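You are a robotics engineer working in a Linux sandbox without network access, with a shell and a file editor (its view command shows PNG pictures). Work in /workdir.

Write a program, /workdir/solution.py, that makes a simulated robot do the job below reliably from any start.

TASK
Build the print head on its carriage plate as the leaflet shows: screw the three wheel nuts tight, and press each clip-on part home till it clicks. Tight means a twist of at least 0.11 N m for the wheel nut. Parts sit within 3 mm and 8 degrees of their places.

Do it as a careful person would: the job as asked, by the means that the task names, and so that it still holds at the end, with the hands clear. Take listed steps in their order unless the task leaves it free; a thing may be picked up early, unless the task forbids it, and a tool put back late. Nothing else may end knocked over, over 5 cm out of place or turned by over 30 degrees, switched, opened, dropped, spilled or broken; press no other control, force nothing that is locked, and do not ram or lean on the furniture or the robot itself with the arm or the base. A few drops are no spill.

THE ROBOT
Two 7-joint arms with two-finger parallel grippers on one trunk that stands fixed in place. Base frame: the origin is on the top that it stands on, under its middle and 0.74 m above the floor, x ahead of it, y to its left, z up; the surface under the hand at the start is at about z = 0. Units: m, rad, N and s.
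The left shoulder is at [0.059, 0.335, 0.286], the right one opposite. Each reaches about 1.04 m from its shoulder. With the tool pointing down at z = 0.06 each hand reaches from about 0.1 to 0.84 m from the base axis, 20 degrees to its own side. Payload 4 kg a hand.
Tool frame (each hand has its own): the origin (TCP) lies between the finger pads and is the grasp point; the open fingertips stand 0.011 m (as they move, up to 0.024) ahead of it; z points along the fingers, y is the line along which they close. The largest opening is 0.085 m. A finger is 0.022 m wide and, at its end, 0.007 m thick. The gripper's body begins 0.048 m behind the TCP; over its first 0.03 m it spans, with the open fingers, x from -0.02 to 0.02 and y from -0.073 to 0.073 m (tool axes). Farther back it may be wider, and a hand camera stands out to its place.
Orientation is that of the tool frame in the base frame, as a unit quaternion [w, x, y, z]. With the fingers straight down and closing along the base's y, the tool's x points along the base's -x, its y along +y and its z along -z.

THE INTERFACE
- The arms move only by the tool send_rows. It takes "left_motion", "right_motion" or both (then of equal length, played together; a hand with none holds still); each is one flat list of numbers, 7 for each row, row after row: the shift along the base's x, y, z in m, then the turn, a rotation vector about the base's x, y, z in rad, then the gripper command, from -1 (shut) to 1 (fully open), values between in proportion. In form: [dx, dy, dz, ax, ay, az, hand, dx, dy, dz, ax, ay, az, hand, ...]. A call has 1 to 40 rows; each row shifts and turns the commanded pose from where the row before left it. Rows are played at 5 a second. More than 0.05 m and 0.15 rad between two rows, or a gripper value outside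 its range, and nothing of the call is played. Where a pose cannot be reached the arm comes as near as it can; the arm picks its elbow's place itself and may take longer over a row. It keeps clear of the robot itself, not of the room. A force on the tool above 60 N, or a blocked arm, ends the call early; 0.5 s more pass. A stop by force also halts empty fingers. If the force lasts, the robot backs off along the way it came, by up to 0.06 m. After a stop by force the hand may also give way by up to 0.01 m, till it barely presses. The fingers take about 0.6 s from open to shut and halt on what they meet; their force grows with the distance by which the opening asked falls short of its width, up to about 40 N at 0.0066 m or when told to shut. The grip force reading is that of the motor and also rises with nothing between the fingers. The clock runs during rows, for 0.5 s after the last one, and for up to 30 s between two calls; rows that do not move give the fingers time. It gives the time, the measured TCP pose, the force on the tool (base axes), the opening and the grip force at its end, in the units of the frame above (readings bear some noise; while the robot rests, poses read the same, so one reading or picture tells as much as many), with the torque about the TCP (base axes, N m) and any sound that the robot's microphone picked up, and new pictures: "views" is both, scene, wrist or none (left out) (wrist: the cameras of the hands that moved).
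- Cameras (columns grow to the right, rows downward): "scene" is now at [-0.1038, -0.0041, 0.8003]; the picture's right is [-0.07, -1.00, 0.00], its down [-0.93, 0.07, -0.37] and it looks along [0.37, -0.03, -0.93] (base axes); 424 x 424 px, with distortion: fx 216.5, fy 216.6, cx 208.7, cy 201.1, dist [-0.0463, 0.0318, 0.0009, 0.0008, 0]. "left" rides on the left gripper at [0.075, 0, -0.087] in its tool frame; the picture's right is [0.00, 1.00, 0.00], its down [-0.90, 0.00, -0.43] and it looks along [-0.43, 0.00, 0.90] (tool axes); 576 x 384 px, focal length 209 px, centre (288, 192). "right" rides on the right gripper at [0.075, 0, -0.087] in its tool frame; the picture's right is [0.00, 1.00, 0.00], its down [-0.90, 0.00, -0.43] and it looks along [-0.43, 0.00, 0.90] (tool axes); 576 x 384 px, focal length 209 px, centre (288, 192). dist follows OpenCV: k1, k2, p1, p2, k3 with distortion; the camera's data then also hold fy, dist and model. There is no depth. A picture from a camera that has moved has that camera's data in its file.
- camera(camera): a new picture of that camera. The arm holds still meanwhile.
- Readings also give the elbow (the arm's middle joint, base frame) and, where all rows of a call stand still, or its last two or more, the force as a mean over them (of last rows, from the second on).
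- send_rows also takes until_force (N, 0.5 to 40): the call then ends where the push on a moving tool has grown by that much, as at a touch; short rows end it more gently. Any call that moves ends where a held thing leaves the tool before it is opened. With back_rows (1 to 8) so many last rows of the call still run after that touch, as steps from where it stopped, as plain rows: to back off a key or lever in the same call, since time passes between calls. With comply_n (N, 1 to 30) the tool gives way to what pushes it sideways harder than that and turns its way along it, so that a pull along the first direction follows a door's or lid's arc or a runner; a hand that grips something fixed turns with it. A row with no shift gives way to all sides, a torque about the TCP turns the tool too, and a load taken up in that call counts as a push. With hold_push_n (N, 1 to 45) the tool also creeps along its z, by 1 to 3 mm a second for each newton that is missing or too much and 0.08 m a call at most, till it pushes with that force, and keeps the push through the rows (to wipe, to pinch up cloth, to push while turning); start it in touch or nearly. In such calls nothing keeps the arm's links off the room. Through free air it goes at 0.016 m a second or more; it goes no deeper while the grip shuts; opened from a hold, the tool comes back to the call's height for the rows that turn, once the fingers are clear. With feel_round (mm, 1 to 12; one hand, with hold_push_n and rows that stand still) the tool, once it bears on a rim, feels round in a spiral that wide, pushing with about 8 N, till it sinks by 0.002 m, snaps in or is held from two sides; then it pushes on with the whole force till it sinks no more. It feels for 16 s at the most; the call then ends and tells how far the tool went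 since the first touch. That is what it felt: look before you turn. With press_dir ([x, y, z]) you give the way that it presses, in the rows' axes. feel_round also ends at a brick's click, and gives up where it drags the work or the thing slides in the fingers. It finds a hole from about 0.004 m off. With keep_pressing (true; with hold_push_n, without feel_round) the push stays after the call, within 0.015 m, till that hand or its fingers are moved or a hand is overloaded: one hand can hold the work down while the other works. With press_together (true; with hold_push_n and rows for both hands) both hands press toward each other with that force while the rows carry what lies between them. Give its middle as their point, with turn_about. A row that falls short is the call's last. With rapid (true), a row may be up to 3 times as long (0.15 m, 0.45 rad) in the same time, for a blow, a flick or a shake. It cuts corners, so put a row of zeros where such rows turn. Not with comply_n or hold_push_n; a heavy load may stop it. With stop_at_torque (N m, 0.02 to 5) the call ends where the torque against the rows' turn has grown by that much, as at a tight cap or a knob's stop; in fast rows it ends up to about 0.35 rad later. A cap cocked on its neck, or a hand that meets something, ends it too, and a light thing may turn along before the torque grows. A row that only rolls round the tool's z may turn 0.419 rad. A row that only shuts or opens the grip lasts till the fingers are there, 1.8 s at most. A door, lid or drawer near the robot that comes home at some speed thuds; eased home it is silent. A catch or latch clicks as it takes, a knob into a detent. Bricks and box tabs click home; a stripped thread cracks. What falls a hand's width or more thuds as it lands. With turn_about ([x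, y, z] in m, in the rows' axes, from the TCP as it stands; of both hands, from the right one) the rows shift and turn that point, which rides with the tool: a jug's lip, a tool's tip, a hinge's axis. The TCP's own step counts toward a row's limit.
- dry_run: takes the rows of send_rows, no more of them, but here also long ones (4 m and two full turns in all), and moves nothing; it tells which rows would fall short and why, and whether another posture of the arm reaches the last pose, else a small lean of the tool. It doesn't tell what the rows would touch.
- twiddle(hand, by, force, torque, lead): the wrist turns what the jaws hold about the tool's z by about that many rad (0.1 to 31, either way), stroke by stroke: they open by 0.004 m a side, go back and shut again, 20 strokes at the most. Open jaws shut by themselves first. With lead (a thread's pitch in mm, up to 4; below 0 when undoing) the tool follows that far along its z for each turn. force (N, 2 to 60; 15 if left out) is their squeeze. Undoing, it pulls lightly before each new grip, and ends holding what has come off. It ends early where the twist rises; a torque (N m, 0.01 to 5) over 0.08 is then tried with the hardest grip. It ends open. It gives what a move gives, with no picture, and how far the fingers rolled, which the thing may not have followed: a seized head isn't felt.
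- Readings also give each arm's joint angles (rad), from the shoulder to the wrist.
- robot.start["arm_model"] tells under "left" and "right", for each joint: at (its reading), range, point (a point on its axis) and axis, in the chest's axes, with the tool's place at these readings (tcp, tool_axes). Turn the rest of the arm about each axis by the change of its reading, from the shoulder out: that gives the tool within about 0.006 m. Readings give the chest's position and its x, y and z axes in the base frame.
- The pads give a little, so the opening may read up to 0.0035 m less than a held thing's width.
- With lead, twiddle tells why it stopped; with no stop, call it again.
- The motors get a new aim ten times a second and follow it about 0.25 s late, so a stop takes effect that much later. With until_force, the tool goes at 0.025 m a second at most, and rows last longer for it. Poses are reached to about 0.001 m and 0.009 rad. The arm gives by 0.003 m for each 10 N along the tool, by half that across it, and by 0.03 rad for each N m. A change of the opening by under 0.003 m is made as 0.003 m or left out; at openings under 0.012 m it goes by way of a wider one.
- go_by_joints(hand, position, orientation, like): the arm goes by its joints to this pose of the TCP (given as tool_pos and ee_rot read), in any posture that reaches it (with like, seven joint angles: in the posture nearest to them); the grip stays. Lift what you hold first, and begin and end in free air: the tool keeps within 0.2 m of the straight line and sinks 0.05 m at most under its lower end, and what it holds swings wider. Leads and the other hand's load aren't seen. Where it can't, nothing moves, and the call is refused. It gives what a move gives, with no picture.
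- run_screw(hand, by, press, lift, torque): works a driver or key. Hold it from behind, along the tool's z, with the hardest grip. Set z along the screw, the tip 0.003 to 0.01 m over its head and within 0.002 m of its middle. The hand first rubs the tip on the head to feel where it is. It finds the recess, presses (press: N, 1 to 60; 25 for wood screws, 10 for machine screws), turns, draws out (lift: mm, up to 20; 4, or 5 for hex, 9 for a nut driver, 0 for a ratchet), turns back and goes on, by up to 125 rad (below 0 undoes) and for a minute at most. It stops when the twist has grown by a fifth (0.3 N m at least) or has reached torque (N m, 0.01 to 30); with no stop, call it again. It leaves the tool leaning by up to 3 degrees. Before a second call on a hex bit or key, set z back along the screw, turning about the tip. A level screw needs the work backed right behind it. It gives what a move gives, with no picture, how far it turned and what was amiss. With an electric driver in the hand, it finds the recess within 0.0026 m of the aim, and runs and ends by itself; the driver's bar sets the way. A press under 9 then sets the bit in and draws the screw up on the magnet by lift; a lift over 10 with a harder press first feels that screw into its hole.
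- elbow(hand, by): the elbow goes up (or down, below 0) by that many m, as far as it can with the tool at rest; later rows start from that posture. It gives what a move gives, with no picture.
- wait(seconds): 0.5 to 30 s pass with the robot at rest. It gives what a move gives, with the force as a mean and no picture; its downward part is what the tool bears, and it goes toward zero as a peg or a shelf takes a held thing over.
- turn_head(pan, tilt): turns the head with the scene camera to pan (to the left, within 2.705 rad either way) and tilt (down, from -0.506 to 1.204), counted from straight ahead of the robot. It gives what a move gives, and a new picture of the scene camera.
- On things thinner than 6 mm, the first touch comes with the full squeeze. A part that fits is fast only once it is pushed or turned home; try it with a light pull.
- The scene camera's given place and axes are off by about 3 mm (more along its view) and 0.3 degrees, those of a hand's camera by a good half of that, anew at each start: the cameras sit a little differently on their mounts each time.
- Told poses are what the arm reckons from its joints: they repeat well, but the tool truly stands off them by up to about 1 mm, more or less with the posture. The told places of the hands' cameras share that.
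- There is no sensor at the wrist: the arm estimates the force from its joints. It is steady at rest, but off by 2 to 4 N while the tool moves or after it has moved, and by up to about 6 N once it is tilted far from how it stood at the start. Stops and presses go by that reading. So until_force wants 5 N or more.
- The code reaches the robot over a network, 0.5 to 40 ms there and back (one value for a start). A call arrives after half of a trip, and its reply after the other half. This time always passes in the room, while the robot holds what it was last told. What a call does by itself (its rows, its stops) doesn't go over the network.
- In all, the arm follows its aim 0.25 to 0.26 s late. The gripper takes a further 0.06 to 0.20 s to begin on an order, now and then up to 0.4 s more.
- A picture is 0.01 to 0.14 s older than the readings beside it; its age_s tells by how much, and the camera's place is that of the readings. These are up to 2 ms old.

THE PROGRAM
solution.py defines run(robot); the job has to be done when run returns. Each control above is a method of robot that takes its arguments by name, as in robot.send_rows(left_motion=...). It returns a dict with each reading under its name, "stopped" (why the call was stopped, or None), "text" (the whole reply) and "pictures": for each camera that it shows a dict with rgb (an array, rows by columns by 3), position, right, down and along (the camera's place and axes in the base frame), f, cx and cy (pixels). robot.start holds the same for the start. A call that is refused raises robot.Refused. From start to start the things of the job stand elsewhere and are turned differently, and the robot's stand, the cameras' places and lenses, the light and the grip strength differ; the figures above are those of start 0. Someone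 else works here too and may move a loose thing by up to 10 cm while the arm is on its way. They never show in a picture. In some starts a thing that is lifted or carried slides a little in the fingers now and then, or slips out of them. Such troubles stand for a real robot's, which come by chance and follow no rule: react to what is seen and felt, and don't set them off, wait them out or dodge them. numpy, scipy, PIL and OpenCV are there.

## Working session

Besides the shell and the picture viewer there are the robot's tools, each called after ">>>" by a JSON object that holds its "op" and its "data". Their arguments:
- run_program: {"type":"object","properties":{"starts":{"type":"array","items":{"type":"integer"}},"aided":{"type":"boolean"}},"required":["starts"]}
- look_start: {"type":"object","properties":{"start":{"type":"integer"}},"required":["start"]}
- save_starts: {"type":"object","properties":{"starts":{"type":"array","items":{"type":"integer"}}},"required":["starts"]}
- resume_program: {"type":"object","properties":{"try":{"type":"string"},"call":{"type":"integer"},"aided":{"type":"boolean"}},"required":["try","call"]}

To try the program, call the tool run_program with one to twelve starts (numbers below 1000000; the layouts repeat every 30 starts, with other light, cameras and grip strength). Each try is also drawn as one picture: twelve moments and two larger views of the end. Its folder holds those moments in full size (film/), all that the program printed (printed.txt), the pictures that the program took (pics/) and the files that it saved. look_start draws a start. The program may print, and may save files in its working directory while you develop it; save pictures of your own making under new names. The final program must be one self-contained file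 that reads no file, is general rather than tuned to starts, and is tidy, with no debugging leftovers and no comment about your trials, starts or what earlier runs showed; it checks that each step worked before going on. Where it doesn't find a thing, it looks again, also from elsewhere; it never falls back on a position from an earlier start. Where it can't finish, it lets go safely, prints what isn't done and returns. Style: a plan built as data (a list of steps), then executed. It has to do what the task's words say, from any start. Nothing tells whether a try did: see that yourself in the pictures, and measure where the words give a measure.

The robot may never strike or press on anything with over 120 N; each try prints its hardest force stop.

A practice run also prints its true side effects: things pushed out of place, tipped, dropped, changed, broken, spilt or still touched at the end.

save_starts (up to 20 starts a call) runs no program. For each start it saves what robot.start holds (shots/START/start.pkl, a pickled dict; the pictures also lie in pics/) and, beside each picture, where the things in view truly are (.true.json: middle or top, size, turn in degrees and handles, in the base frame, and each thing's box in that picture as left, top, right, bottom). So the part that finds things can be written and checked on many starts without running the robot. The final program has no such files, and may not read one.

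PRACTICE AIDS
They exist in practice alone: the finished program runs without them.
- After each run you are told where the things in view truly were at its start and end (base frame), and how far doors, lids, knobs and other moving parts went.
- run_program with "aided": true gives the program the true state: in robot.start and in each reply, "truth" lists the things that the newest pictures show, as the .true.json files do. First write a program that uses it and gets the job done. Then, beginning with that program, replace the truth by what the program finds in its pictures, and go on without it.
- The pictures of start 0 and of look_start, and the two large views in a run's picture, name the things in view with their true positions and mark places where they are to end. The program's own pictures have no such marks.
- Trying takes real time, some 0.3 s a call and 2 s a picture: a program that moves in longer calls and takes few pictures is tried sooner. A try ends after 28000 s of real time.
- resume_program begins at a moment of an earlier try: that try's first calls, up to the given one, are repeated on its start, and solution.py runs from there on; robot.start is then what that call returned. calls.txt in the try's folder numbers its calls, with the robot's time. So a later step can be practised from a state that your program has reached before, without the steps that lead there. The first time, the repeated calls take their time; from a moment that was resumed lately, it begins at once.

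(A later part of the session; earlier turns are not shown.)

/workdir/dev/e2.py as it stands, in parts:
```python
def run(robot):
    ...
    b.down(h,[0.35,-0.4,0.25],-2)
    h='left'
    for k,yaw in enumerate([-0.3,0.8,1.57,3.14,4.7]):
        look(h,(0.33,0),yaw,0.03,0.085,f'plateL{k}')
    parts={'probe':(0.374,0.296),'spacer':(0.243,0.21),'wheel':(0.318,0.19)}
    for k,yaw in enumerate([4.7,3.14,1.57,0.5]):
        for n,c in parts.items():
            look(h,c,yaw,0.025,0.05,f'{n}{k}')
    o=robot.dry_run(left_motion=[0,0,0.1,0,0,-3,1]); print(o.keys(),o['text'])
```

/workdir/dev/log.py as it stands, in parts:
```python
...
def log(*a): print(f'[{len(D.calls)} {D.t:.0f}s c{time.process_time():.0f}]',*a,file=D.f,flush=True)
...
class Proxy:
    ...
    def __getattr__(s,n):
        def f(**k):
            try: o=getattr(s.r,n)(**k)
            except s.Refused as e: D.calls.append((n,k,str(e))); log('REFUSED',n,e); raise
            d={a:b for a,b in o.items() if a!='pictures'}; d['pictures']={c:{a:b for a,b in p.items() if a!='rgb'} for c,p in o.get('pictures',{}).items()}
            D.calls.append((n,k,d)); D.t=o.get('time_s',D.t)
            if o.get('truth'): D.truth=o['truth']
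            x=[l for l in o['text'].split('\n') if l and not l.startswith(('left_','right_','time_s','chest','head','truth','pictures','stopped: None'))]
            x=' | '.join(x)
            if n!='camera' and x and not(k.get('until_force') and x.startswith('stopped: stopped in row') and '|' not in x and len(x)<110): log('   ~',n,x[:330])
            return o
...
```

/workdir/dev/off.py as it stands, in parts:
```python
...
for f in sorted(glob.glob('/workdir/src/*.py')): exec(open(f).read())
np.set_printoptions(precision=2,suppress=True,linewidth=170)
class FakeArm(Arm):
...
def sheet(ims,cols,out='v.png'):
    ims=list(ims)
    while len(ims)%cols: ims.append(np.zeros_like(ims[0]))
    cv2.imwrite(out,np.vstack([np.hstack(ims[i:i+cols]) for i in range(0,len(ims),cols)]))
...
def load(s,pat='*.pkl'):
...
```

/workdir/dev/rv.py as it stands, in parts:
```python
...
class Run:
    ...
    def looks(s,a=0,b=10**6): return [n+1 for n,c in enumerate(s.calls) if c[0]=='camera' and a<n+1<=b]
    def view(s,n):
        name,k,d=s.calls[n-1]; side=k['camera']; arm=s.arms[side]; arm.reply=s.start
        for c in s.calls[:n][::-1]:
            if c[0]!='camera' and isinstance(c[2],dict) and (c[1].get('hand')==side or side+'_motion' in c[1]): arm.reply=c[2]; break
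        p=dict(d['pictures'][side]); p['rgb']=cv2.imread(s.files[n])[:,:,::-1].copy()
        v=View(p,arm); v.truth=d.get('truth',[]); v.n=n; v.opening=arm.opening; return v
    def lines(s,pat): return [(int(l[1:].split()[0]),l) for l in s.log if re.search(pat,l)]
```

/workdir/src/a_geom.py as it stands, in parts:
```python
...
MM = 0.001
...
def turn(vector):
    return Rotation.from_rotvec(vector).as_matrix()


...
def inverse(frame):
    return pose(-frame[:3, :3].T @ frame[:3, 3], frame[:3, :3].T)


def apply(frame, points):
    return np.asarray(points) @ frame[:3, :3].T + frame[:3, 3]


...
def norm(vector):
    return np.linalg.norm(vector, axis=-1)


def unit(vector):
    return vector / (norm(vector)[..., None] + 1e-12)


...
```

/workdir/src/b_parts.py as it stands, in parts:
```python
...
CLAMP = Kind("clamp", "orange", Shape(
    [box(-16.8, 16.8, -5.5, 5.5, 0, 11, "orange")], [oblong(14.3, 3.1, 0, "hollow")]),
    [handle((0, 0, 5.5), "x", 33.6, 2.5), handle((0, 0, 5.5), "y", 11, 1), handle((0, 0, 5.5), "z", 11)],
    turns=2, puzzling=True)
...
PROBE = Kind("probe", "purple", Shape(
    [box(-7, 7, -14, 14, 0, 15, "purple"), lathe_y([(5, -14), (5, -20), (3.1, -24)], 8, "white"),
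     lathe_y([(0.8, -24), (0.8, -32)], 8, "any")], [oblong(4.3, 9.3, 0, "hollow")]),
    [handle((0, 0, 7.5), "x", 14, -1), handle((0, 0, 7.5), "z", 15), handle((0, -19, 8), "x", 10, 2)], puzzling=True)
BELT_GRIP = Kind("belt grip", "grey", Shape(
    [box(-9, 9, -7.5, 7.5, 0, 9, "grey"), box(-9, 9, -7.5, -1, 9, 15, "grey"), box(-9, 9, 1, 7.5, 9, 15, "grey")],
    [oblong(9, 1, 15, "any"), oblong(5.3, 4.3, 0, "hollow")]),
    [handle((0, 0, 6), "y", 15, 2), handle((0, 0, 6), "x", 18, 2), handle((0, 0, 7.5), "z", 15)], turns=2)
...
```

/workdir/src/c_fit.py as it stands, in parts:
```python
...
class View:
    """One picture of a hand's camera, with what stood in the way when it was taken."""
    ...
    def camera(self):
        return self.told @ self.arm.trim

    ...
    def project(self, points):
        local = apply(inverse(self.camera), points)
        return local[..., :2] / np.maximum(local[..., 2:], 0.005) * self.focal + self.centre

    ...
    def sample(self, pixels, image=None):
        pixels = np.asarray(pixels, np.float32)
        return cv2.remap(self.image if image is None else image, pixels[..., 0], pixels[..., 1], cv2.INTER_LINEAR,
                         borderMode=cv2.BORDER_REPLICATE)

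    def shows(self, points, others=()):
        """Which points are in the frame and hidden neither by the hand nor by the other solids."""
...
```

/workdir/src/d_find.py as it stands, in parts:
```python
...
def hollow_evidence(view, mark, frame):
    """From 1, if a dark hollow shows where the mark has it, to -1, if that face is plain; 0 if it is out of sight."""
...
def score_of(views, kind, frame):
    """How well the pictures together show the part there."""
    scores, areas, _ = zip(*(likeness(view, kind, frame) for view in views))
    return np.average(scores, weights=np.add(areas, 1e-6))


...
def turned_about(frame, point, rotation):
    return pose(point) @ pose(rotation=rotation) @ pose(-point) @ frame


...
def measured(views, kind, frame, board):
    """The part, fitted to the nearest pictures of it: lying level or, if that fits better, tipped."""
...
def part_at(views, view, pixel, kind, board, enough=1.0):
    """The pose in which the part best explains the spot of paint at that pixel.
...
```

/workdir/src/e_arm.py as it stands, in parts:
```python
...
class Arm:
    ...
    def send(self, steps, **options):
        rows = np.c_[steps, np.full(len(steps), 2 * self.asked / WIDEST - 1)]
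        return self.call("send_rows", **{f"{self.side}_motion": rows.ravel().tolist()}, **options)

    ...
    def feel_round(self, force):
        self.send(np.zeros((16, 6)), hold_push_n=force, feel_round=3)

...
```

View /workdir/v.png

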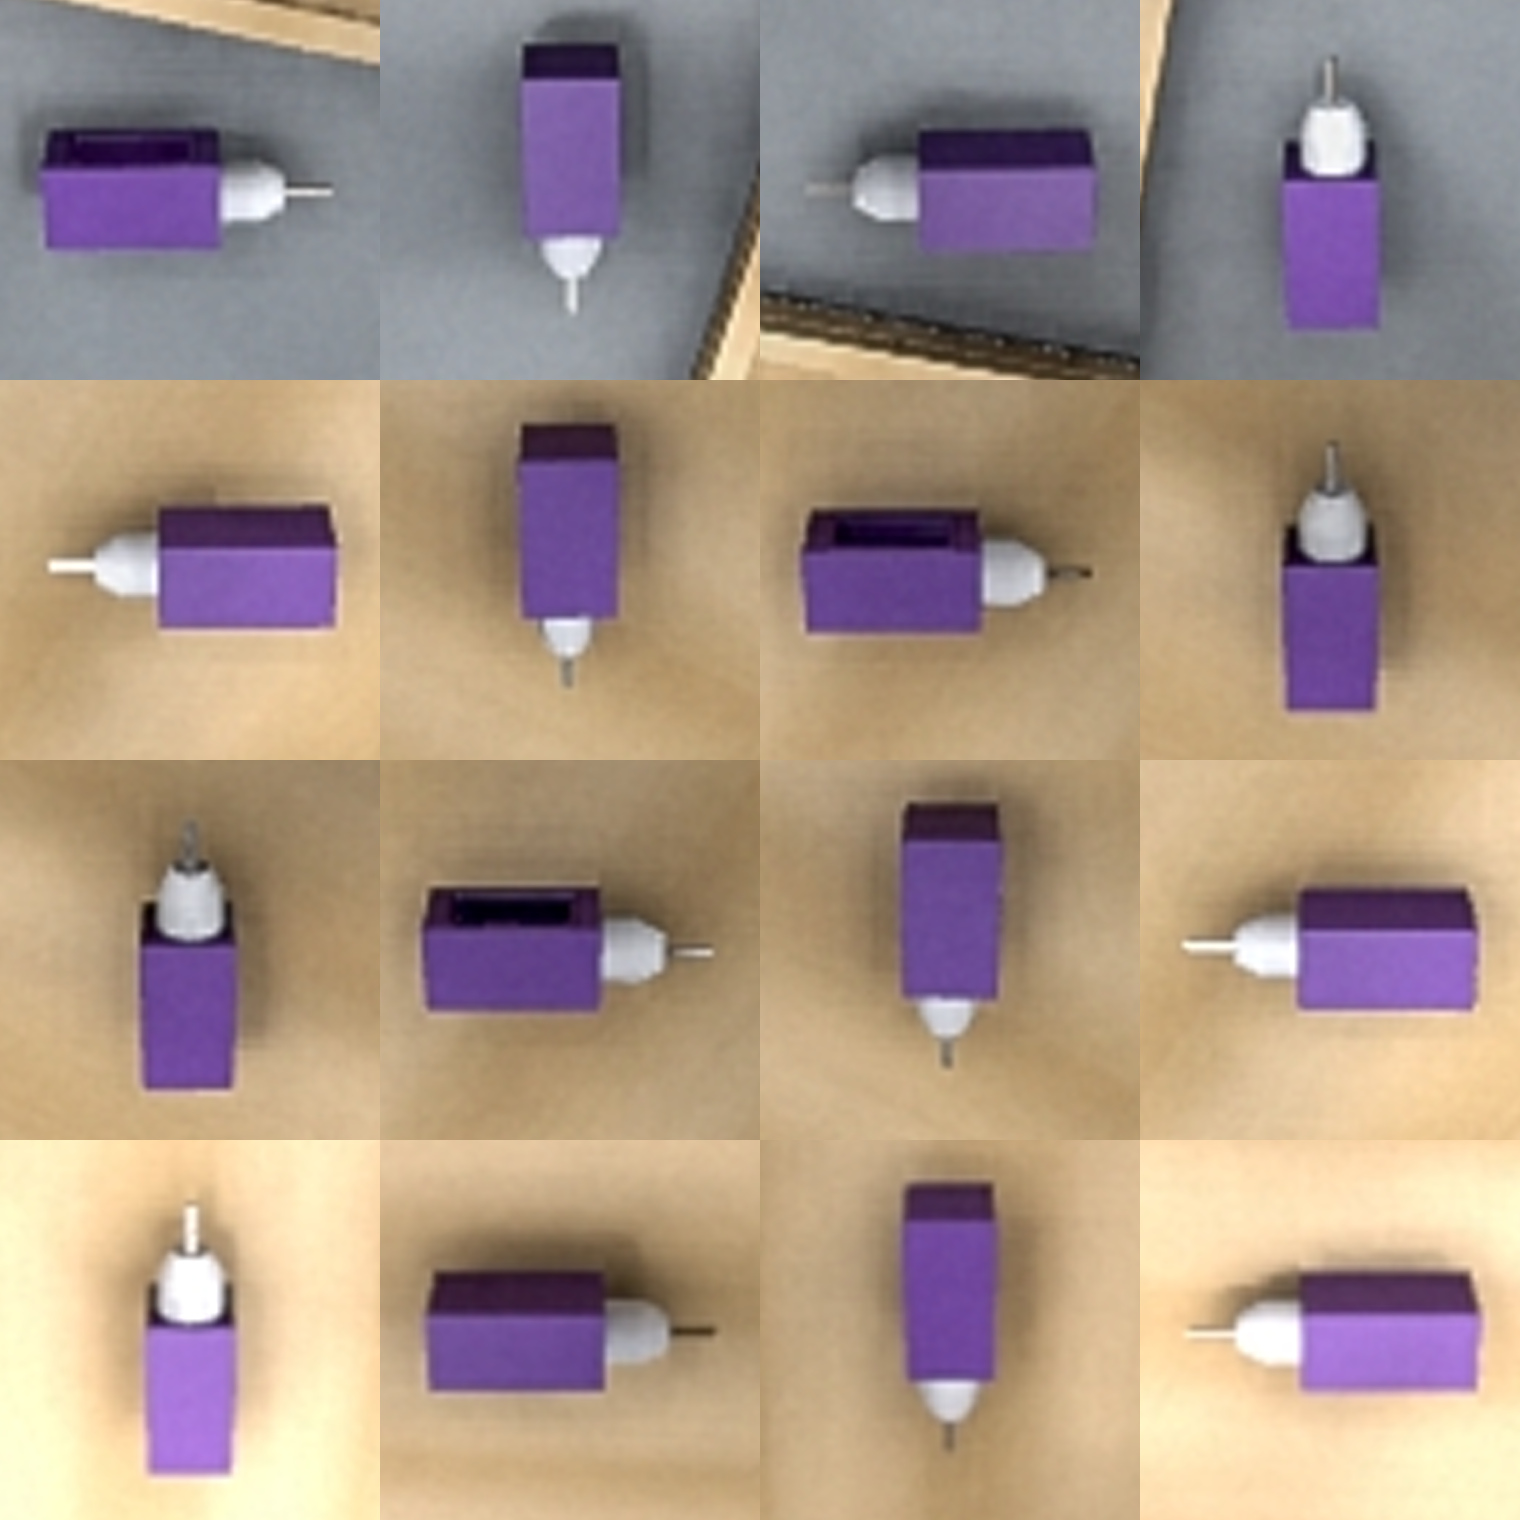

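```bash
cd /workdir; cat > dev/r3.py <<'EOF'
exec(open('/workdir/dev/rv.py').read())
def ev2(view,mark,frame):
    middle = mark.line[:-1].mean(0)
    rim = np.vstack([mark.line[1:], (mark.line[1:] + mark.line[:-1]) / 2]) - middle
    outer=apply(frame, middle + rim + 1.4 * MM * unit(rim)); inner=apply(frame,middle+np.vstack([s*rim for s in(0.15,0.4,0.65)]))
    way = view.camera[:3, 3] - inner[0]
    facing = unit(way) @ frame[:3, :3] @ mark.normal
    if facing < 0.28 or norm(way) > 0.35 or not view.shows(outer).all(): return None
    i,o=(np.log(view.sample(view.project(p)[None]).max(2)[0]+5) for p in(inner,outer))
    return facing,np.percentile(o,35)-np.percentile(i,20),np.percentile(i,90)-np.percentile(i,10),hollow_evidence(view,mark,frame)
for d in ['013_start19','013_start0','013_start22','013_start7']:
    R=Run(d)
    for n,l in R.lines('examined (probe|clamp|belt)'):
        kind={'p':PROBE,'c':CLAMP,'b':BELT_GRIP}[l.split('examined ')[1][0]]
        if kind is BELT_GRIP and (d!='013_start7' or n>490): continue
        V=[R.view(k) for k in R.looks(n-9,n)][-4:]
        if len(V)<3: continue
        c=MM*np.array(l.split('[')[2].split(']')[0].split(),float)
        v=V[0]; p=part_at(V,v,v.project(c),kind,v.arm.board,1.0)
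        print(d,n,kind.name,l.split('|')[-1][-8:],'now up',p.frame[2,:3],round(p.score,2))
        mark=[m for m in kind.shape.marks if m.paint=='hollow'][0]
        axis=np.array([0,1,0]) if kind is PROBE else np.array([1,0,0])
        for q in range(4):
            F=p.frame@turned_about(np.eye(4),kind.shape.middle,turn(q*np.pi/2*axis))
            m=measured(V,kind,F,v.arm.board)
            print('    up',m.frame[2,:3].round(),'%.2f'%score_of(V,kind,m.frame),[np.round(e,2).tolist() for e in (ev2(w,mark,m.frame) for w in V) if e])
EOF
export OPENBLAS_NUM_THREADS=1; python3 dev/r3.py 2>&1 | grep -v '\[\]$'
```

```text
013_start19 338 clamp 0 tilt 0 now up [-0.  0.  1.] 0.75
    up [ 0. -0. -1.] 0.64 [[1.0, -0.08, 0.04, -1.0], [0.77, -0.1, 0.02, -1.0], [0.71, -0.08, 0.01, -1.0], [0.81, -0.07, 0.01, -1.0]]
    up [ 0. -1.  0.] 0.72 [[0.39, 0.12, 0.29, -0.74], [0.68, -0.06, 0.13, -1.0], [0.39, 0.05, 0.13, -0.77]]
013_start19 355 clamp 0 tilt 0 now up [0. 0. 1.] 0.79
    up [ 0.  1. -0.] 0.76 [[0.44, 0.02, 0.09, -0.88]]
    up [ 0. -0. -1.] 0.62 [[0.85, -0.03, 0.01, -1.0], [0.84, -0.03, 0.0, -1.0], [0.85, -0.01, 0.02, -1.0], [0.85, -0.03, 0.0, -1.0]]
    up [ 0. -1. -0.] 0.76 [[0.5, 0.02, 0.07, -1.0]]
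013_start19 376 clamp 0 tilt 0 now up [ 0. -0.  1.] 0.8
    up [ 0.  1. -0.] 0.79 [[0.49, 0.03, 0.09, -0.98]]
    up [-0. -0. -1.] 0.67 [[0.84, -0.03, 0.0, -1.0], [0.85, -0.03, 0.0, -1.0], [0.86, -0.04, 0.06, -1.0], [0.85, -0.05, 0.02, -1.0]]
    up [ 0. -1. -0.] 0.79 [[0.5, 0.06, 0.09, -0.76]]
013_start19 476 probe  tilt 90 now up [0. 0. 1.] 0.66
    up [-1. -0. -0.] 0.63 [[0.47, 0.04, 0.06, -0.91]]
    up [-0. -0. -1.] 0.50 [[0.85, -0.01, 0.02, -1.0], [0.87, -0.01, 0.02, -1.0], [0.85, -0.04, 0.03, -1.0], [0.84, -0.05, 0.04, -1.0]]
    up [ 1. -0. -0.] 0.64 [[0.48, 0.03, 0.13, -0.93]]
013_start19 501 probe  tilt 90 now up [-0.  0.  1.] 0.65
    up [-1.  0. -0.] 0.65 [[0.5, 0.0, 0.12, -0.99]]
    up [ 0.  0. -1.] 0.47 [[0.84, -0.03, 0.06, -1.0], [0.86, -0.01, 0.02, -1.0], [0.83, -0.02, 0.03, -1.0], [0.82, -0.02, 0.03, -1.0]]
    up [ 1.  0. -0.] 0.69 [[0.5, 0.16, 0.32, -0.69]]
013_start19 526 probe  tilt 90 now up [ 1.  0. -0.] 0.81
    up [ 1.  0. -0.] 0.68 [[0.5, 1.02, 0.61, 1.0]]
    up [-1.  0. -0.] 0.65 [[0.49, 0.0, 0.11, -0.98]]
    up [-0.  0. -1.] 0.47 [[0.82, -0.04, 0.03, -1.0], [0.84, -0.02, 0.02, -1.0], [0.86, -0.02, 0.03, -1.0], [0.84, -0.02, 0.05, -1.0]]
013_start19 537 probe  tilt 90 now up [0. 0. 1.] 0.7
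    up [-1. -0. -0.] 0.66 [[0.49, 0.01, 0.1, -0.98]]
    up [-0.  0. -1.] 0.47 [[0.82, -0.04, 0.04, -1.0], [0.84, -0.02, 0.02, -1.0], [0.86, -0.03, 0.02, -1.0], [0.84, -0.01, 0.03, -1.0]]
    up [ 1.  0. -0.] 0.67 [[0.5, 0.19, 0.18, -0.17]]
013_start19 562 probe  tilt 90 now up [ 1. -0. -0.] 0.76
    up [ 1. -0. -0.] 0.67 [[0.49, 1.17, 0.79, 0.99]]
    up [-1. -0. -0.] 0.64 [[0.49, -0.04, 0.1, -0.98]]
    up [ 0.  0. -1.] 0.49 [[0.84, -0.02, 0.04, -1.0], [0.86, -0.04, 0.02, -1.0], [0.84, -0.03, 0.02, -1.0], [0.82, -0.03, 0.02, -1.0]]
013_start19 581 probe  tilt 90 now up [ 0. -1. -0.] 0.6
    up [ 0. -1. -0.] 0.52 [[0.49, 0.78, 0.44, 1.0]]
    up [ 0. -1.  0.] 0.47 [[0.49, 0.23, 0.31, -0.46]]
    up [-0. -1.  0.] 0.48 [[0.48, -0.04, 0.2, -0.97]]
    up [-0. -1. -0.] 0.47 [[0.48, 0.17, 0.22, -0.59]]
013_start19 598 probe 1 tilt 0 now up [0. 0. 1.] 0.68
    up [-1. -0.  0.] 0.58 [[0.49, 0.16, 0.08, -0.31]]
    up [-0. -0. -1.] 0.50 [[0.82, -0.04, 0.02, -1.0], [0.84, -0.05, 0.03, -1.0], [0.86, -0.05, 0.02, -1.0], [0.84, -0.01, 0.03, -1.0]]
    up [ 1. -0.  0.] 0.59 [[0.49, 0.13, 0.1, -0.38]]
013_start0 233 clamp 0 tilt 0 now up [-0. -0.  1.] 0.7
    up [ 0.  0. -1.] 0.60 [[0.84, -0.02, 0.0, -1.0], [0.7, -0.04, 0.0, -1.0], [0.81, -0.07, 0.0, -1.0], [0.97, -0.06, 0.01, -1.0]]
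    up [ 0. -1. -0.] 0.72 [[0.68, 0.09, 0.16, -0.82]]
013_start0 250 clamp 0 tilt 0 now up [-0.  0.  1.] 0.74
    up [-0.  1. -0.] 0.73 [[0.48, 0.04, 0.06, -0.84]]
    up [-0.  0. -1.] 0.61 [[0.85, -0.01, 0.0, -1.0], [0.85, -0.02, 0.0, -1.0], [0.86, -0.05, 0.01, -1.0], [0.86, -0.01, 0.0, -1.0]]
    up [-0. -1. -0.] 0.73 [[0.49, 0.07, 0.1, -0.71]]
013_start0 382 probe 0 tilt 0 now up [ 0. -0.  1.] 0.67
    up [-1. -0.  0.] 0.59 [[0.48, 0.13, 0.13, -0.55]]
    up [ 0. -0. -1.] 0.48 [[0.86, -0.05, 0.01, -1.0], [0.85, -0.04, 0.01, -1.0], [0.83, -0.04, 0.03, -1.0], [0.85, -0.05, 0.01, -1.0]]
    up [ 1. -0.  0.] 0.59 [[0.48, 0.06, 0.06, -0.7]]
013_start22 263 clamp 1 tilt 0 now up [-0. -0.  1.] 0.75
    up [-0.  0. -1.] 0.66 [[0.95, -0.05, 0.1, -1.0], [0.76, -0.05, 0.03, -1.0], [0.71, -0.07, 0.03, -1.0], [0.89, -0.03, 0.03, -1.0]]
    up [-0. -1. -0.] 0.73 [[0.67, 0.04, 0.1, -1.0]]
013_start22 280 clamp 0 tilt 0 now up [-0. -0.  1.] 0.8
    up [-0.  1. -0.] 0.78 [[0.48, -0.03, 0.04, -0.97]]
    up [-0. -0. -1.] 0.68 [[0.85, -0.03, 0.01, -1.0], [0.85, -0.06, 0.03, -1.0], [0.86, -0.08, 0.07, -1.0], [0.86, -0.03, 0.01, -1.0]]
    up [-0. -1. -0.] 0.79 [[0.48, 0.04, 0.08, -0.75]]
013_start22 392 probe 0 tilt 0 now up [-0. -0.  1.] 0.63
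    up [-1. -0.  0.] 0.60 [[0.48, 0.15, 0.12, -0.4]]
    up [ 0. -0. -1.] 0.48 [[0.83, -0.05, 0.04, -1.0], [0.85, -0.04, 0.02, -1.0], [0.87, -0.03, 0.02, -1.0], [0.85, -0.04, 0.02, -1.0]]
    up [ 1. -0.  0.] 0.59 [[0.48, 0.15, 0.11, -0.3]]
013_start7 290 clamp 0 tilt 0 now up [-0. -0.  1.] 0.79
    up [-0.  0. -1.] 0.58 [[0.95, -0.07, 0.03, -1.0], [0.75, -0.08, 0.03, -1.0], [0.77, -0.08, 0.03, -1.0], [0.94, -0.07, 0.07, -1.0]]
    up [-0. -1. -0.] 0.74 [[0.59, 0.14, 0.13, -0.42]]
013_start7 307 clamp 0 tilt 0 now up [ 0. -0.  1.] 0.73
    up [ 0.  1. -0.] 0.73 [[0.49, -0.05, 0.06, -0.98]]
    up [ 0.  0. -1.] 0.59 [[0.85, -0.02, 0.0, -1.0], [0.85, -0.04, 0.09, -1.0], [0.85, -0.05, 0.02, -1.0], [0.85, -0.03, 0.01, -1.0]]
    up [ 0. -1. -0.] 0.73 [[0.5, -0.02, 0.08, -1.0]]
013_start7 441 probe 1 tilt 0 now up [-0. -0.  1.] 0.7
    up [-1. -0.  0.] 0.59 [[0.48, 0.1, 0.15, -0.76]]
    up [-0. -0. -1.] 0.50 [[0.82, -0.07, 0.12, -1.0], [0.85, -0.05, 0.02, -1.0], [0.87, -0.05, 0.01, -1.0], [0.85, -0.04, 0.02, -1.0]]
    up [ 1. -0.  0.] 0.59 [[0.48, 0.14, 0.1, -0.32]]
013_start7 473 belt grip ved 0.6  now up [-0.  0.  1.] 0.61
    up [-0.  1. -0.] 0.43 [[0.49, 0.07, 0.16, -0.97]]
    up [-0. -0. -1.] 0.32 [[0.84, 0.68, 0.75, -0.06], [0.84, 0.63, 0.77, 0.18], [0.84, 0.57, 0.71, -0.46], [0.85, 0.56, 0.72, -0.53]]
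    up [-0. -1. -0.] 0.42 [[0.49, 0.12, 0.15, -0.79]]
013_start7 486 belt grip ved 0.2  now up [ 0. -0.  1.] 0.6
    up [ 0.  1. -0.] 0.46 [[0.49, 0.07, 0.04, -0.63]]
    up [ 0.  0. -1.] 0.34 [[0.85, 0.51, 0.57, -0.12], [0.84, 0.67, 0.81, -0.04], [0.84, 0.66, 0.75, 0.13], [0.85, 0.61, 0.66, -0.17]]
    up [ 0. -1. -0.] 0.45 [[0.5, 0.06, 0.12, -0.96]]
```

```bash
cd /workdir; cat > dev/r4.py <<'EOF'
exec(open('/workdir/dev/rv.py').read())
out=[]
for d in ['013_start19','013_start0','013_start22','013_start7']:
    R=Run(d)
    for n,l in R.lines('examined (probe|clamp)'):
        kind={'p':PROBE,'c':CLAMP}[l.split('examined ')[1][0]]
        V=[R.view(k) for k in R.looks(n-9,n)][-4:]
        c=MM*np.array(l.split('[')[2].split(']')[0].split(),float)
        v=V[0]; p=part_at(V,v,v.project(c),kind,v.arm.board,1.0)
        axis=np.array([0,1,0]) if kind is PROBE else np.array([1,0,0])
        for q in range(4):
            F=p.frame@turned_about(np.eye(4),kind.shape.middle,turn(q*np.pi/2*axis))
            m=measured(V,kind,F,v.arm.board)
            if abs(m.frame[2,2])>0.7: continue
            for w in V:
                way=unit(w.camera[:3,3]-m.place)
                if -way@m.frame[:3,2]>0.28: out.append((d[9:]+' '+str(n),kind.name,m.frame,w.rgb,w.camera,w.focal,w.centre))
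pickle.dump(out,open('dev/faces.pkl','wb'))
EOF
cat > dev/r5.py <<'EOF'
exec(open('/workdir/dev/rv.py').read())
ims=[]
for tag,kn,F,rgb,cam,f,c in pickle.load(open('dev/faces.pkl','rb')):
    v=View.__new__(View); v.told=cam; v.arm=FakeArm('left'); v.focal=f; v.centre=c; v.image=cv2.GaussianBlur(rgb.astype(np.float32),(0,0),0.6)
    a,b=np.meshgrid(np.arange(-18,18,0.125),np.arange(-8,8,0.125))
    P=MM*np.dstack([a,b,0*a] if kn=='clamp' else [b,a,0*a])
    im=np.log(v.sample(v.project(apply(F,P))).max(2)+5); im=np.clip(128+200*(im-np.median(im)),0,255).astype(np.uint8)
    im=cv2.cvtColor(im,cv2.COLOR_GRAY2BGR); cv2.putText(im,tag+kn[0],(2,12),0,0.45,(0,0,255)); ims.append(im)
sheet(ims,5)
EOF
export OPENBLAS_NUM_THREADS=1; python3 dev/r4.py; python3 dev/r5.py
```

```text
(no output)
```

View /workdir/v.png

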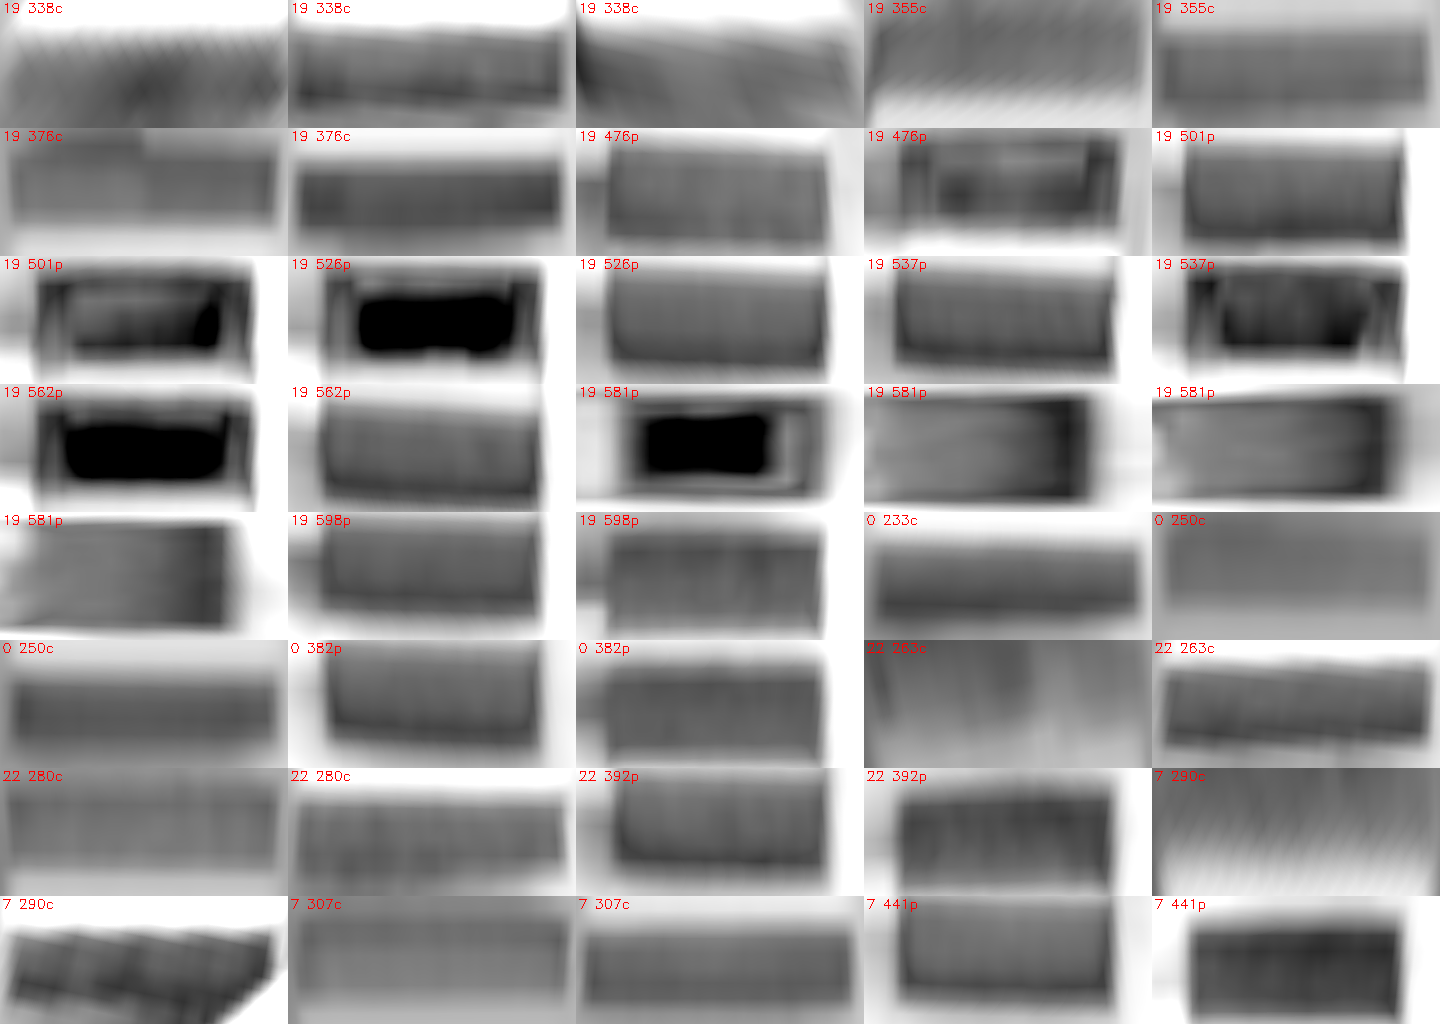

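```bash
cd /workdir; cat > dev/r6.py <<'EOF'
exec(open('/workdir/dev/rv.py').read())
def steps(view,mark,frame):
    middle=mark.line[:-1].mean(0); rim=(mark.line[1:]+mark.line[:-1])/2-middle
    way=apply(inverse(frame),view.camera[:3,3])-middle
    end=rim[np.abs(unit(rim)@way).argmin()]; along=np.cross(mark.normal,unit(end))
    P=middle+np.array([[[s*(end+d*MM*unit(end))+a*MM*along for d in np.arange(-2,1.1,0.5)] for a in(-1.2,0,1.2)] for s in(1,-1)])
    L=np.log(view.sample(view.project(apply(frame,P.reshape(6,-1,3)))).max(2)+5).reshape(2,3,-1).mean(1)
    return np.abs(L[:,2:]-L[:,:-2]).max(1), np.ptp(L,axis=1)
for tag,kn,F,rgb,cam,f,c in pickle.load(open('dev/faces.pkl','rb')):
    v=View.__new__(View); v.told=cam; v.arm=FakeArm('left'); v.focal=f; v.centre=c; v.image=cv2.GaussianBlur(rgb.astype(np.float32),(0,0),0.6)
    k=PROBE if kn=='probe' else CLAMP
    print(tag,kn,*[np.round(x,3) for x in steps(v,k.shape.marks[0],F)])
EOF
export OPENBLAS_NUM_THREADS=1; sed -i 's/precision=2/precision=3/' dev/off.py; python3 dev/r6.py; sed -i 's/precision=3/precision=2/' dev/off.py
```

```text
19 338 clamp [0.02  0.036] [0.031 0.037]
19 338 clamp [0.055 0.029] [0.087 0.037]
19 338 clamp [0.052 0.04 ] [0.052 0.083]
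19 355 clamp [0.009 0.042] [0.014 0.056]
19 355 clamp [0.024 0.05 ] [0.026 0.08 ]
19 376 clamp [0.041 0.03 ] [0.065 0.034]
19 376 clamp [0.071 0.01 ] [0.071 0.01 ]
19 476 probe [0.014 0.02 ] [0.025 0.034]
19 476 probe [0.112 0.04 ] [0.158 0.058]
19 501 probe [0.015 0.019] [0.019 0.019]
19 501 probe [0.057 0.358] [0.084 0.504]
19 526 probe [0.574 0.27 ] [1.038 0.556]
19 526 probe [0.004 0.004] [0.005 0.005]
19 537 probe [0.02  0.023] [0.023 0.036]
19 537 probe [0.19  0.114] [0.208 0.211]
19 562 probe [0.351 0.262] [0.831 0.633]
19 562 probe [0.021 0.028] [0.021 0.057]
19 581 probe [0.446 0.416] [0.676 0.784]
19 581 probe [0.054 0.092] [0.116 0.11 ]
19 581 probe [0.107 0.042] [0.141 0.054]
19 581 probe [0.01  0.011] [0.016 0.015]
19 598 probe [0.017 0.012] [0.024 0.015]
19 598 probe [0.007 0.006] [0.009 0.006]
0 233 clamp [0.033 0.01 ] [0.034 0.012]
0 250 clamp [0.01  0.014] [0.014 0.026]
0 250 clamp [0.017 0.036] [0.027 0.065]
0 382 probe [0.007 0.014] [0.015 0.022]
0 382 probe [0.008 0.013] [0.012 0.016]
22 263 clamp [0.018 0.065] [0.025 0.114]
22 263 clamp [0.016 0.017] [0.016 0.022]
22 280 clamp [0.025 0.02 ] [0.048 0.047]
22 280 clamp [0.022 0.029] [0.034 0.035]
22 392 probe [0.026 0.016] [0.028 0.025]
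22 392 probe [0.028 0.016] [0.052 0.024]
7 290 clamp [0.013 0.021] [0.025 0.023]
7 290 clamp [0.114 0.028] [0.114 0.041]
7 307 clamp [0.035 0.038] [0.054 0.076]
7 307 clamp [0.024 0.038] [0.035 0.047]
7 441 probe [0.012 0.012] [0.018 0.022]
7 441 probe [0.041 0.013] [0.063 0.022]
```

```bash
cd /workdir; cat > dev/r7.py <<'EOF'
exec(open('/workdir/dev/rv.py').read())
from collections import Counter
C=Counter()
for d in sys.argv[1:]:
    R=Run(d); prev={k:None for k in R.arms}
    for n,(name,k,rep) in enumerate(R.calls,1):
        if name=='camera' or isinstance(rep,str): continue
        side=k.get('hand') or ('left' if 'left_motion' in k else 'right'); a=R.arms[side]; a.reply=rep; T=a.tool
        x=' | '.join(l for l in rep['text'].split('\n') if l and not l.startswith(('left_','right_','time_s','chest','head','truth','pictures','stopped: None')))
        C[re.sub(r'[-\d.]+','#',x)[:260]]+=1
        if name=='send_rows' and prev[side] is not None and not rep['stopped'] and 'hold_push_n' not in k:
            rows=np.reshape(k[side+'_motion'],(-1,7)); want=prev[side][:3,3]+rows[:,:3].sum(0); e=(T[:3,3]-want)/MM
            if norm(e)>2.2: print(d[9:],n,side,len(rows),'move',rows[:,:3].sum(0)/MM,'miss',e,'lastrow',rows[-1,:3]/MM,round(norm(rows[-1,3:6]),2),x[:60])
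        prev[side]=T
for k,v in C.most_common(): print(v,k)
EOF
export OPENBLAS_NUM_THREADS=1; python3 dev/r7.py 013_start7 013_start19 | cut -c1-280 | tail -90
```

```text
7 260 left 4 move [  0.     0.   -10.35] miss [-0.5   0.2   8.95] lastrow [ 0.    0.   -2.59] 0.0 left joints allow a turn about the tool's z of: [5.236, -3.1
7 261 left 2 move [0.   0.   8.95] miss [-0.1   0.   -8.95] lastrow [0.   0.   4.47] 0.0 left joints allow a turn about the tool's z of: [5.236, -3.1
7 318 right 4 move [  0.     0.   -10.03] miss [0.2  0.2  8.73] lastrow [ 0.    0.   -2.51] 0.0 right joints allow a turn about the tool's z of: [3.142, -5.
7 319 right 2 move [0.   0.   8.73] miss [-0.1   0.   -8.63] lastrow [0.   0.   4.36] 0.0 right joints allow a turn about the tool's z of: [3.142, -5.
7 335 right 4 move [  0.     0.   -10.35] miss [ 0.4   0.7  10.05] lastrow [ 0.    0.   -2.59] 0.0 right joints allow a turn about the tool's z of: [3.142, -5.
7 336 right 2 move [ 0.    0.   10.05] miss [ 0.   -0.4  -9.85] lastrow [0.   0.   5.03] 0.0 right joints allow a turn about the tool's z of: [3.142, -5.
7 340 right 7 move [  0.    0.  -20.3] miss [0.5 1.4 8.5] lastrow [ 0.   0.  -2.9] 0.0 right joints allow a turn about the tool's z of: [3.142, -5.
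7 341 right 2 move [0.   0.   8.28] miss [-0.3  -0.8  -7.48] lastrow [0.   0.   4.14] 0.0 right joints allow a turn about the tool's z of: [3.142, -5.
7 356 right 4 move [  0.     0.   -10.45] miss [ 0.2   0.2  10.05] lastrow [ 0.    0.   -2.61] 0.0 right joints allow a turn about the tool's z of: [3.142, -5.
7 357 right 2 move [ 0.    0.   10.05] miss [-0.2   0.1  -9.65] lastrow [0.   0.   5.03] 0.0 right joints allow a turn about the tool's z of: [3.142, -5.
7 361 right 7 move [  0.     0.   -20.14] miss [ 0.8   1.   12.84] lastrow [ 0.    0.   -2.88] 0.0 right joints allow a turn about the tool's z of: [3.142, -5.
7 362 right 3 move [ 0.    0.   12.45] miss [ -0.1   -0.5  -12.15] lastrow [0.   0.   4.15] 0.0 right joints allow a turn about the tool's z of: [3.142, -5.
7 388 right 4 move [  0.     0.   -10.27] miss [0.   0.2  9.87] lastrow [ 0.    0.   -2.57] 0.0 right joints allow a turn about the tool's z of: [3.142, -5.
7 389 right 2 move [0.   0.   9.87] miss [-0.2   0.   -9.57] lastrow [0.   0.   4.94] 0.0 right joints allow a turn about the tool's z of: [3.142, -5.
7 393 right 7 move [  0.     0.   -19.76] miss [ 0.5   0.5  12.66] lastrow [ 0.    0.   -2.82] 0.0 right joints allow a turn about the tool's z of: [3.142, -5.
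7 394 right 3 move [ 0.    0.   12.76] miss [  0.    -0.2  -12.46] lastrow [0.   0.   4.25] 0.0 right joints allow a turn about the tool's z of: [3.142, -5.
7 424 right 4 move [  0.     0.   -11.03] miss [-0.1   0.    9.33] lastrow [ 0.    0.   -2.76] 0.0 right joints allow a turn about the tool's z of: [4.887, -3.
7 425 right 2 move [0.   0.   9.33] miss [-0.1   0.2  -8.33] lastrow [0.   0.   4.67] 0.0 right joints allow a turn about the tool's z of: [4.887, -3.
7 429 right 7 move [  0.     0.   -20.09] miss [ 0.5  -0.4  12.79] lastrow [ 0.    0.   -2.87] 0.0 right joints allow a turn about the tool's z of: [4.887, -3.
7 430 right 3 move [ 0.    0.   12.93] miss [ -0.2    0.   -12.63] lastrow [0.   0.   4.31] 0.0 right joints allow a turn about the tool's z of: [4.887, -3.
7 452 left 4 move [  0.     0.   -10.54] miss [-0.3   0.    9.04] lastrow [ 0.    0.   -2.63] 0.0 left joints allow a turn about the tool's z of: [5.236, -3.3
7 453 left 2 move [0.   0.   9.04] miss [ 0.   -0.1  -8.94] lastrow [0.   0.   4.52] 0.0 left joints allow a turn about the tool's z of: [5.236, -3.3
7 510 left 4 move [  0.     0.   -10.52] miss [0.1  0.3  9.32] lastrow [ 0.    0.   -2.63] 0.0 left joints allow a turn about the tool's z of: [6.283, -1.7
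7 511 left 2 move [0.   0.   9.32] miss [-0.5   0.1  -9.22] lastrow [0.   0.   4.66] 0.0 left joints allow a turn about the tool's z of: [6.283, -1.7
7 525 left 32 move [  34.85 -515.16  -82.86] miss [-1.65 -1.44  0.76] lastrow [0. 0. 0.] 0.0 left joints allow a turn about the tool's z of: [1.745, -5.7
7 560 right 40 move [-6.11 22.01  0.06] miss [-1.39  1.89 -0.46] lastrow [-0.15  0.55 -0.03] 0.11 right joints allow a turn about the tool's z of: [6.283, -1.
7 598 left 4 move [  0.     0.   -10.42] miss [ 0.1  -0.2  10.12] lastrow [ 0.    0.   -2.61] 0.0 left joints allow a turn about the tool's z of: [3.316, -4.5
7 599 left 2 move [ 0.    0.   10.12] miss [ 0.1   0.   -9.82] lastrow [0.   0.   5.06] 0.0 left joints allow a turn about the tool's z of: [3.316, -4.5
7 603 left 7 move [  0.     0.   -20.32] miss [-0.6  -1.6  12.52] lastrow [ 0.   0.  -2.9] 0.0 left joints allow a turn about the tool's z of: [3.316, -4.5
7 604 left 3 move [ 0.    0.   12.19] miss [  0.8    0.7  -11.49] lastrow [0.   0.   4.06] 0.0 left joints allow a turn about the tool's z of: [3.316, -4.5
19 308 left 4 move [  0.     0.   -10.11] miss [0.1  0.1  8.81] lastrow [ 0.    0.   -2.53] 0.0 left joints allow a turn about the tool's z of: [5.236, -3.3
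19 309 left 2 move [0.   0.   8.81] miss [ 0.    0.   -8.81] lastrow [0.  0.  4.4] 0.0 left joints allow a turn about the tool's z of: [5.236, -3.3
19 387 right 4 move [ 0.    0.   -9.86] miss [0.2  0.2  8.46] lastrow [ 0.    0.   -2.47] 0.0 right joints allow a turn about the tool's z of: [6.109, -1.
19 388 right 2 move [0.   0.   8.46] miss [-0.1   0.   -8.46] lastrow [0.   0.   4.23] 0.0 right joints allow a turn about the tool's z of: [6.109, -1.
19 404 right 5 move [  0.   0. -12.] miss [ 0.5  0.1 10.8] lastrow [ 0.   0.  -2.4] 0.0 right joints allow a turn about the tool's z of: [6.109, -1.
19 405 right 2 move [ 0.   0.  10.8] miss [ -0.1  -0.2 -10.7] lastrow [0.  0.  5.4] 0.0 right joints allow a turn about the tool's z of: [6.109, -1.
19 421 right 4 move [  0.     0.   -10.45] miss [ 0.3   0.4  10.15] lastrow [ 0.    0.   -2.61] 0.0 right joints allow a turn about the tool's z of: [6.109, -1.
19 422 right 2 move [ 0.    0.   10.15] miss [ 0.1  -0.1  -9.85] lastrow [0.   0.   5.08] 0.0 right joints allow a turn about the tool's z of: [6.109, -1.
19 426 right 8 move [  0.     0.   -21.25] miss [ 0.1   3.9  13.05] lastrow [ 0.    0.   -2.66] 0.0 right joints allow a turn about the tool's z of: [6.109, -1.
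19 427 right 3 move [ 0.   0.  13.2] miss [ -0.4  -2.7 -12.9] lastrow [0.  0.  4.4] 0.0 right joints allow a turn about the tool's z of: [6.109, -1.
19 442 right 4 move [  0.     0.   -10.55] miss [-0.1   0.3   9.15] lastrow [ 0.    0.   -2.64] 0.0 right joints allow a turn about the tool's z of: [6.109, -1.
19 443 right 2 move [0.   0.   9.15] miss [ 0.   -0.7  -9.05] lastrow [0.   0.   4.58] 0.0 right joints allow a turn about the tool's z of: [6.109, -1.
19 459 right 4 move [  0.     0.   -10.31] miss [ 0.3  -0.1   9.01] lastrow [ 0.    0.   -2.58] 0.0 right joints allow a turn about the tool's z of: [4.712, -3.
19 460 right 2 move [0.   0.   9.01] miss [-0.3  -0.5  -7.91] lastrow [0.   0.   4.51] 0.0 right joints allow a turn about the tool's z of: [4.712, -3.
19 464 right 7 move [  0.     0.   -19.13] miss [ 0.4   0.3  13.13] lastrow [ 0.    0.   -2.73] 0.0 right joints allow a turn about the tool's z of: [4.712, -3.
19 465 right 3 move [ 0.    0.   13.12] miss [ -0.2   -0.1  -12.82] lastrow [0.   0.   4.37] 0.0 right joints allow a turn about the tool's z of: [4.712, -3.
19 489 left 3 move [ 0.    0.   56.36] miss [-2.4   0.2  -2.86] lastrow [ 0.    0.   18.79] 0.0 left joints allow a turn about the tool's z of: [5.236, -3.6
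19 514 left 3 move [ 0.    0.   55.44] miss [-2.8   2.   -2.84] lastrow [ 0.    0.   18.48] 0.0 left joints allow a turn about the tool's z of: [2.094, -6.2
19 527 left 40 move [ 10.49 -14.19   3.89] miss [ 1.81 -1.71 -0.59] lastrow [ 0.26 -0.35 -0.31] 0.08 left joints allow a turn about the tool's z of: [3.491, -4.8
19 550 left 3 move [ 0.    0.   55.77] miss [ 1.   -0.2  -2.07] lastrow [ 0.    0.   18.59] 0.0 left joints allow a turn about the tool's z of: [5.236, -3.6
19 609 right 4 move [  0.     0.   -10.18] miss [-0.2   0.2   9.18] lastrow [ 0.    0.   -2.55] 0.0 right joints allow a turn about the tool's z of: [2.793, -5.
19 610 right 2 move [0.   0.   9.18] miss [ 0.1   0.   -9.08] lastrow [0.   0.   4.59] 0.0 right joints allow a turn about the tool's z of: [2.793, -5.
19 693 right 4 move [  0.     0.   -10.38] miss [ 0.2   0.3  10.08] lastrow [ 0.    0.   -2.59] 0.0 right joints allow a turn about the tool's z of: [1.222, -6.
19 694 right 2 move [ 0.    0.   10.08] miss [-0.6  -0.5  -9.78] lastrow [0.   0.   5.04] 0.0 right joints allow a turn about the tool's z of: [1.222, -6.
19 698 right 7 move [  0.     0.   -20.22] miss [ 0.1   0.4  12.82] lastrow [ 0.    0.   -2.89] 0.0 right joints allow a turn about the tool's z of: [1.222, -6.
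19 699 right 3 move [ 0.    0.   12.76] miss [ -0.1    0.2  -12.46] lastrow [0.   0.   4.25] 0.0 right joints allow a turn about the tool's z of: [1.222, -6.
19 789 left 4 move [  0.     0.   -10.47] miss [ 0.3  -0.1  10.17] lastrow [ 0.    0.   -2.62] 0.0 left joints allow a turn about the tool's z of: [3.316, -4.7
19 790 left 2 move [ 0.    0.   10.17] miss [-0.4   0.4  -9.87] lastrow [0.   0.   5.08] 0.0 left joints allow a turn about the tool's z of: [3.316, -4.7
19 794 left 8 move [  0.     0.   -21.23] miss [ 0.7  -0.4  11.83] lastrow [ 0.    0.   -2.65] 0.0 left joints allow a turn about the tool's z of: [3.316, -4.7
525 left joints allow a turn about the tool's z of: [#, #]
340 right joints allow a turn about the tool's z of: [#, #]
36 left joints allow a turn about the tool's z of: [#, #] | stopped in row # (left hand): the force on the tool changed by as much as was asked; the commanded pose now lies on the row's line, as far along as the tool got
13 right joints allow a turn about the tool's z of: [#, #] | stopped in row # (right hand): the force on the tool changed by as much as was asked; the commanded pose now lies on the row's line, as far along as the tool got
12 right joints allow a turn about the tool's z of: [#, #] | heard: snap
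7 
6 left joints allow a turn about the tool's z of: [#, #] | heard: snap
3 left joints allow a turn about the tool's z of: [#, #] | the left tool went since the first touch: [#, #, #]
1 left joints allow a turn about the tool's z of: [#, #] | the left tool went since the first touch: [#, #, #] | stopped in row # (left hand): it sank and bears again, or is held from two sides; the commanded pose is now the measured one
1 left joints allow a turn about the tool's z of: [#, #] | stopped in row # (left hand): the held thing left the tool; the commanded pose is now the measured one
```

```bash
cd /workdir; cat > dev/r8.py <<'EOF'
exec(open('/workdir/dev/rv.py').read())
for d in sys.argv[1:]:
    R=Run(d); o=[]
    for n,(name,k,rep) in enumerate(R.calls,1):
        if name=='send_rows' and k.get('until_force',0)>20:
            side='left' if 'left_motion' in k else 'right'
            o.append(f"{k['until_force']}:{rep[side+'_ft_force'][2]:.0f}{'S' if 'snap' in rep['text'] else ''}{'!' if rep['stopped'] else ''}")
        if isinstance(rep,dict) and 'left the tool' in (rep['stopped'] or ''): print('left the tool',n)
    print(d,*o)
EOF
export OPENBLAS_NUM_THREADS=1; python3 dev/r8.py 013_start7 013_start19 013_start0 013_start22; cat runs/013_start19/printed.txt | cut -c1-400 | tail -5
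```

```text
013_start7 28:26S 28:20S 28:22 40:17S 28:21 40:26S 28:22 40:26S 28:23 40:33S 28:23S 28:25S 28:24 40:28S
left the tool 795
013_start19 28:19S 28:20S 28:28S 28:23 40:27S 28:20S 28:24 40:30S 28:-1! 28:-1! 28:-0! 28:19S 28:20 40:26S 28:20 40:26S
013_start0 28:26 40:33S 28:22 40:24S 28:20S 28:24 40:31S 28:22 40:28S 28:23S 28:27 40:26S
left the tool 365
013_start22 28:24 40:30 28:23 40:29S 28:23 40:19S 28:22 40:31 28:24 40:30 28:26S 28:21S 28:23S
The print head is built.
sim 1443s real 1759s cpu 90s calls 798 ['the wheel is not where it was', 'feel', 'slid clamp', 'feel', 'feel', 'the hand is stopped short of the probe', 'feel', 'the belt grip is not between the fingers', 'the belt grip is not between the fingers', 'the belt grip is not between the fingers', 'the belt grip is not between the fingers', 'the belt grip is not between the fingers', 'the belt grip is n
```

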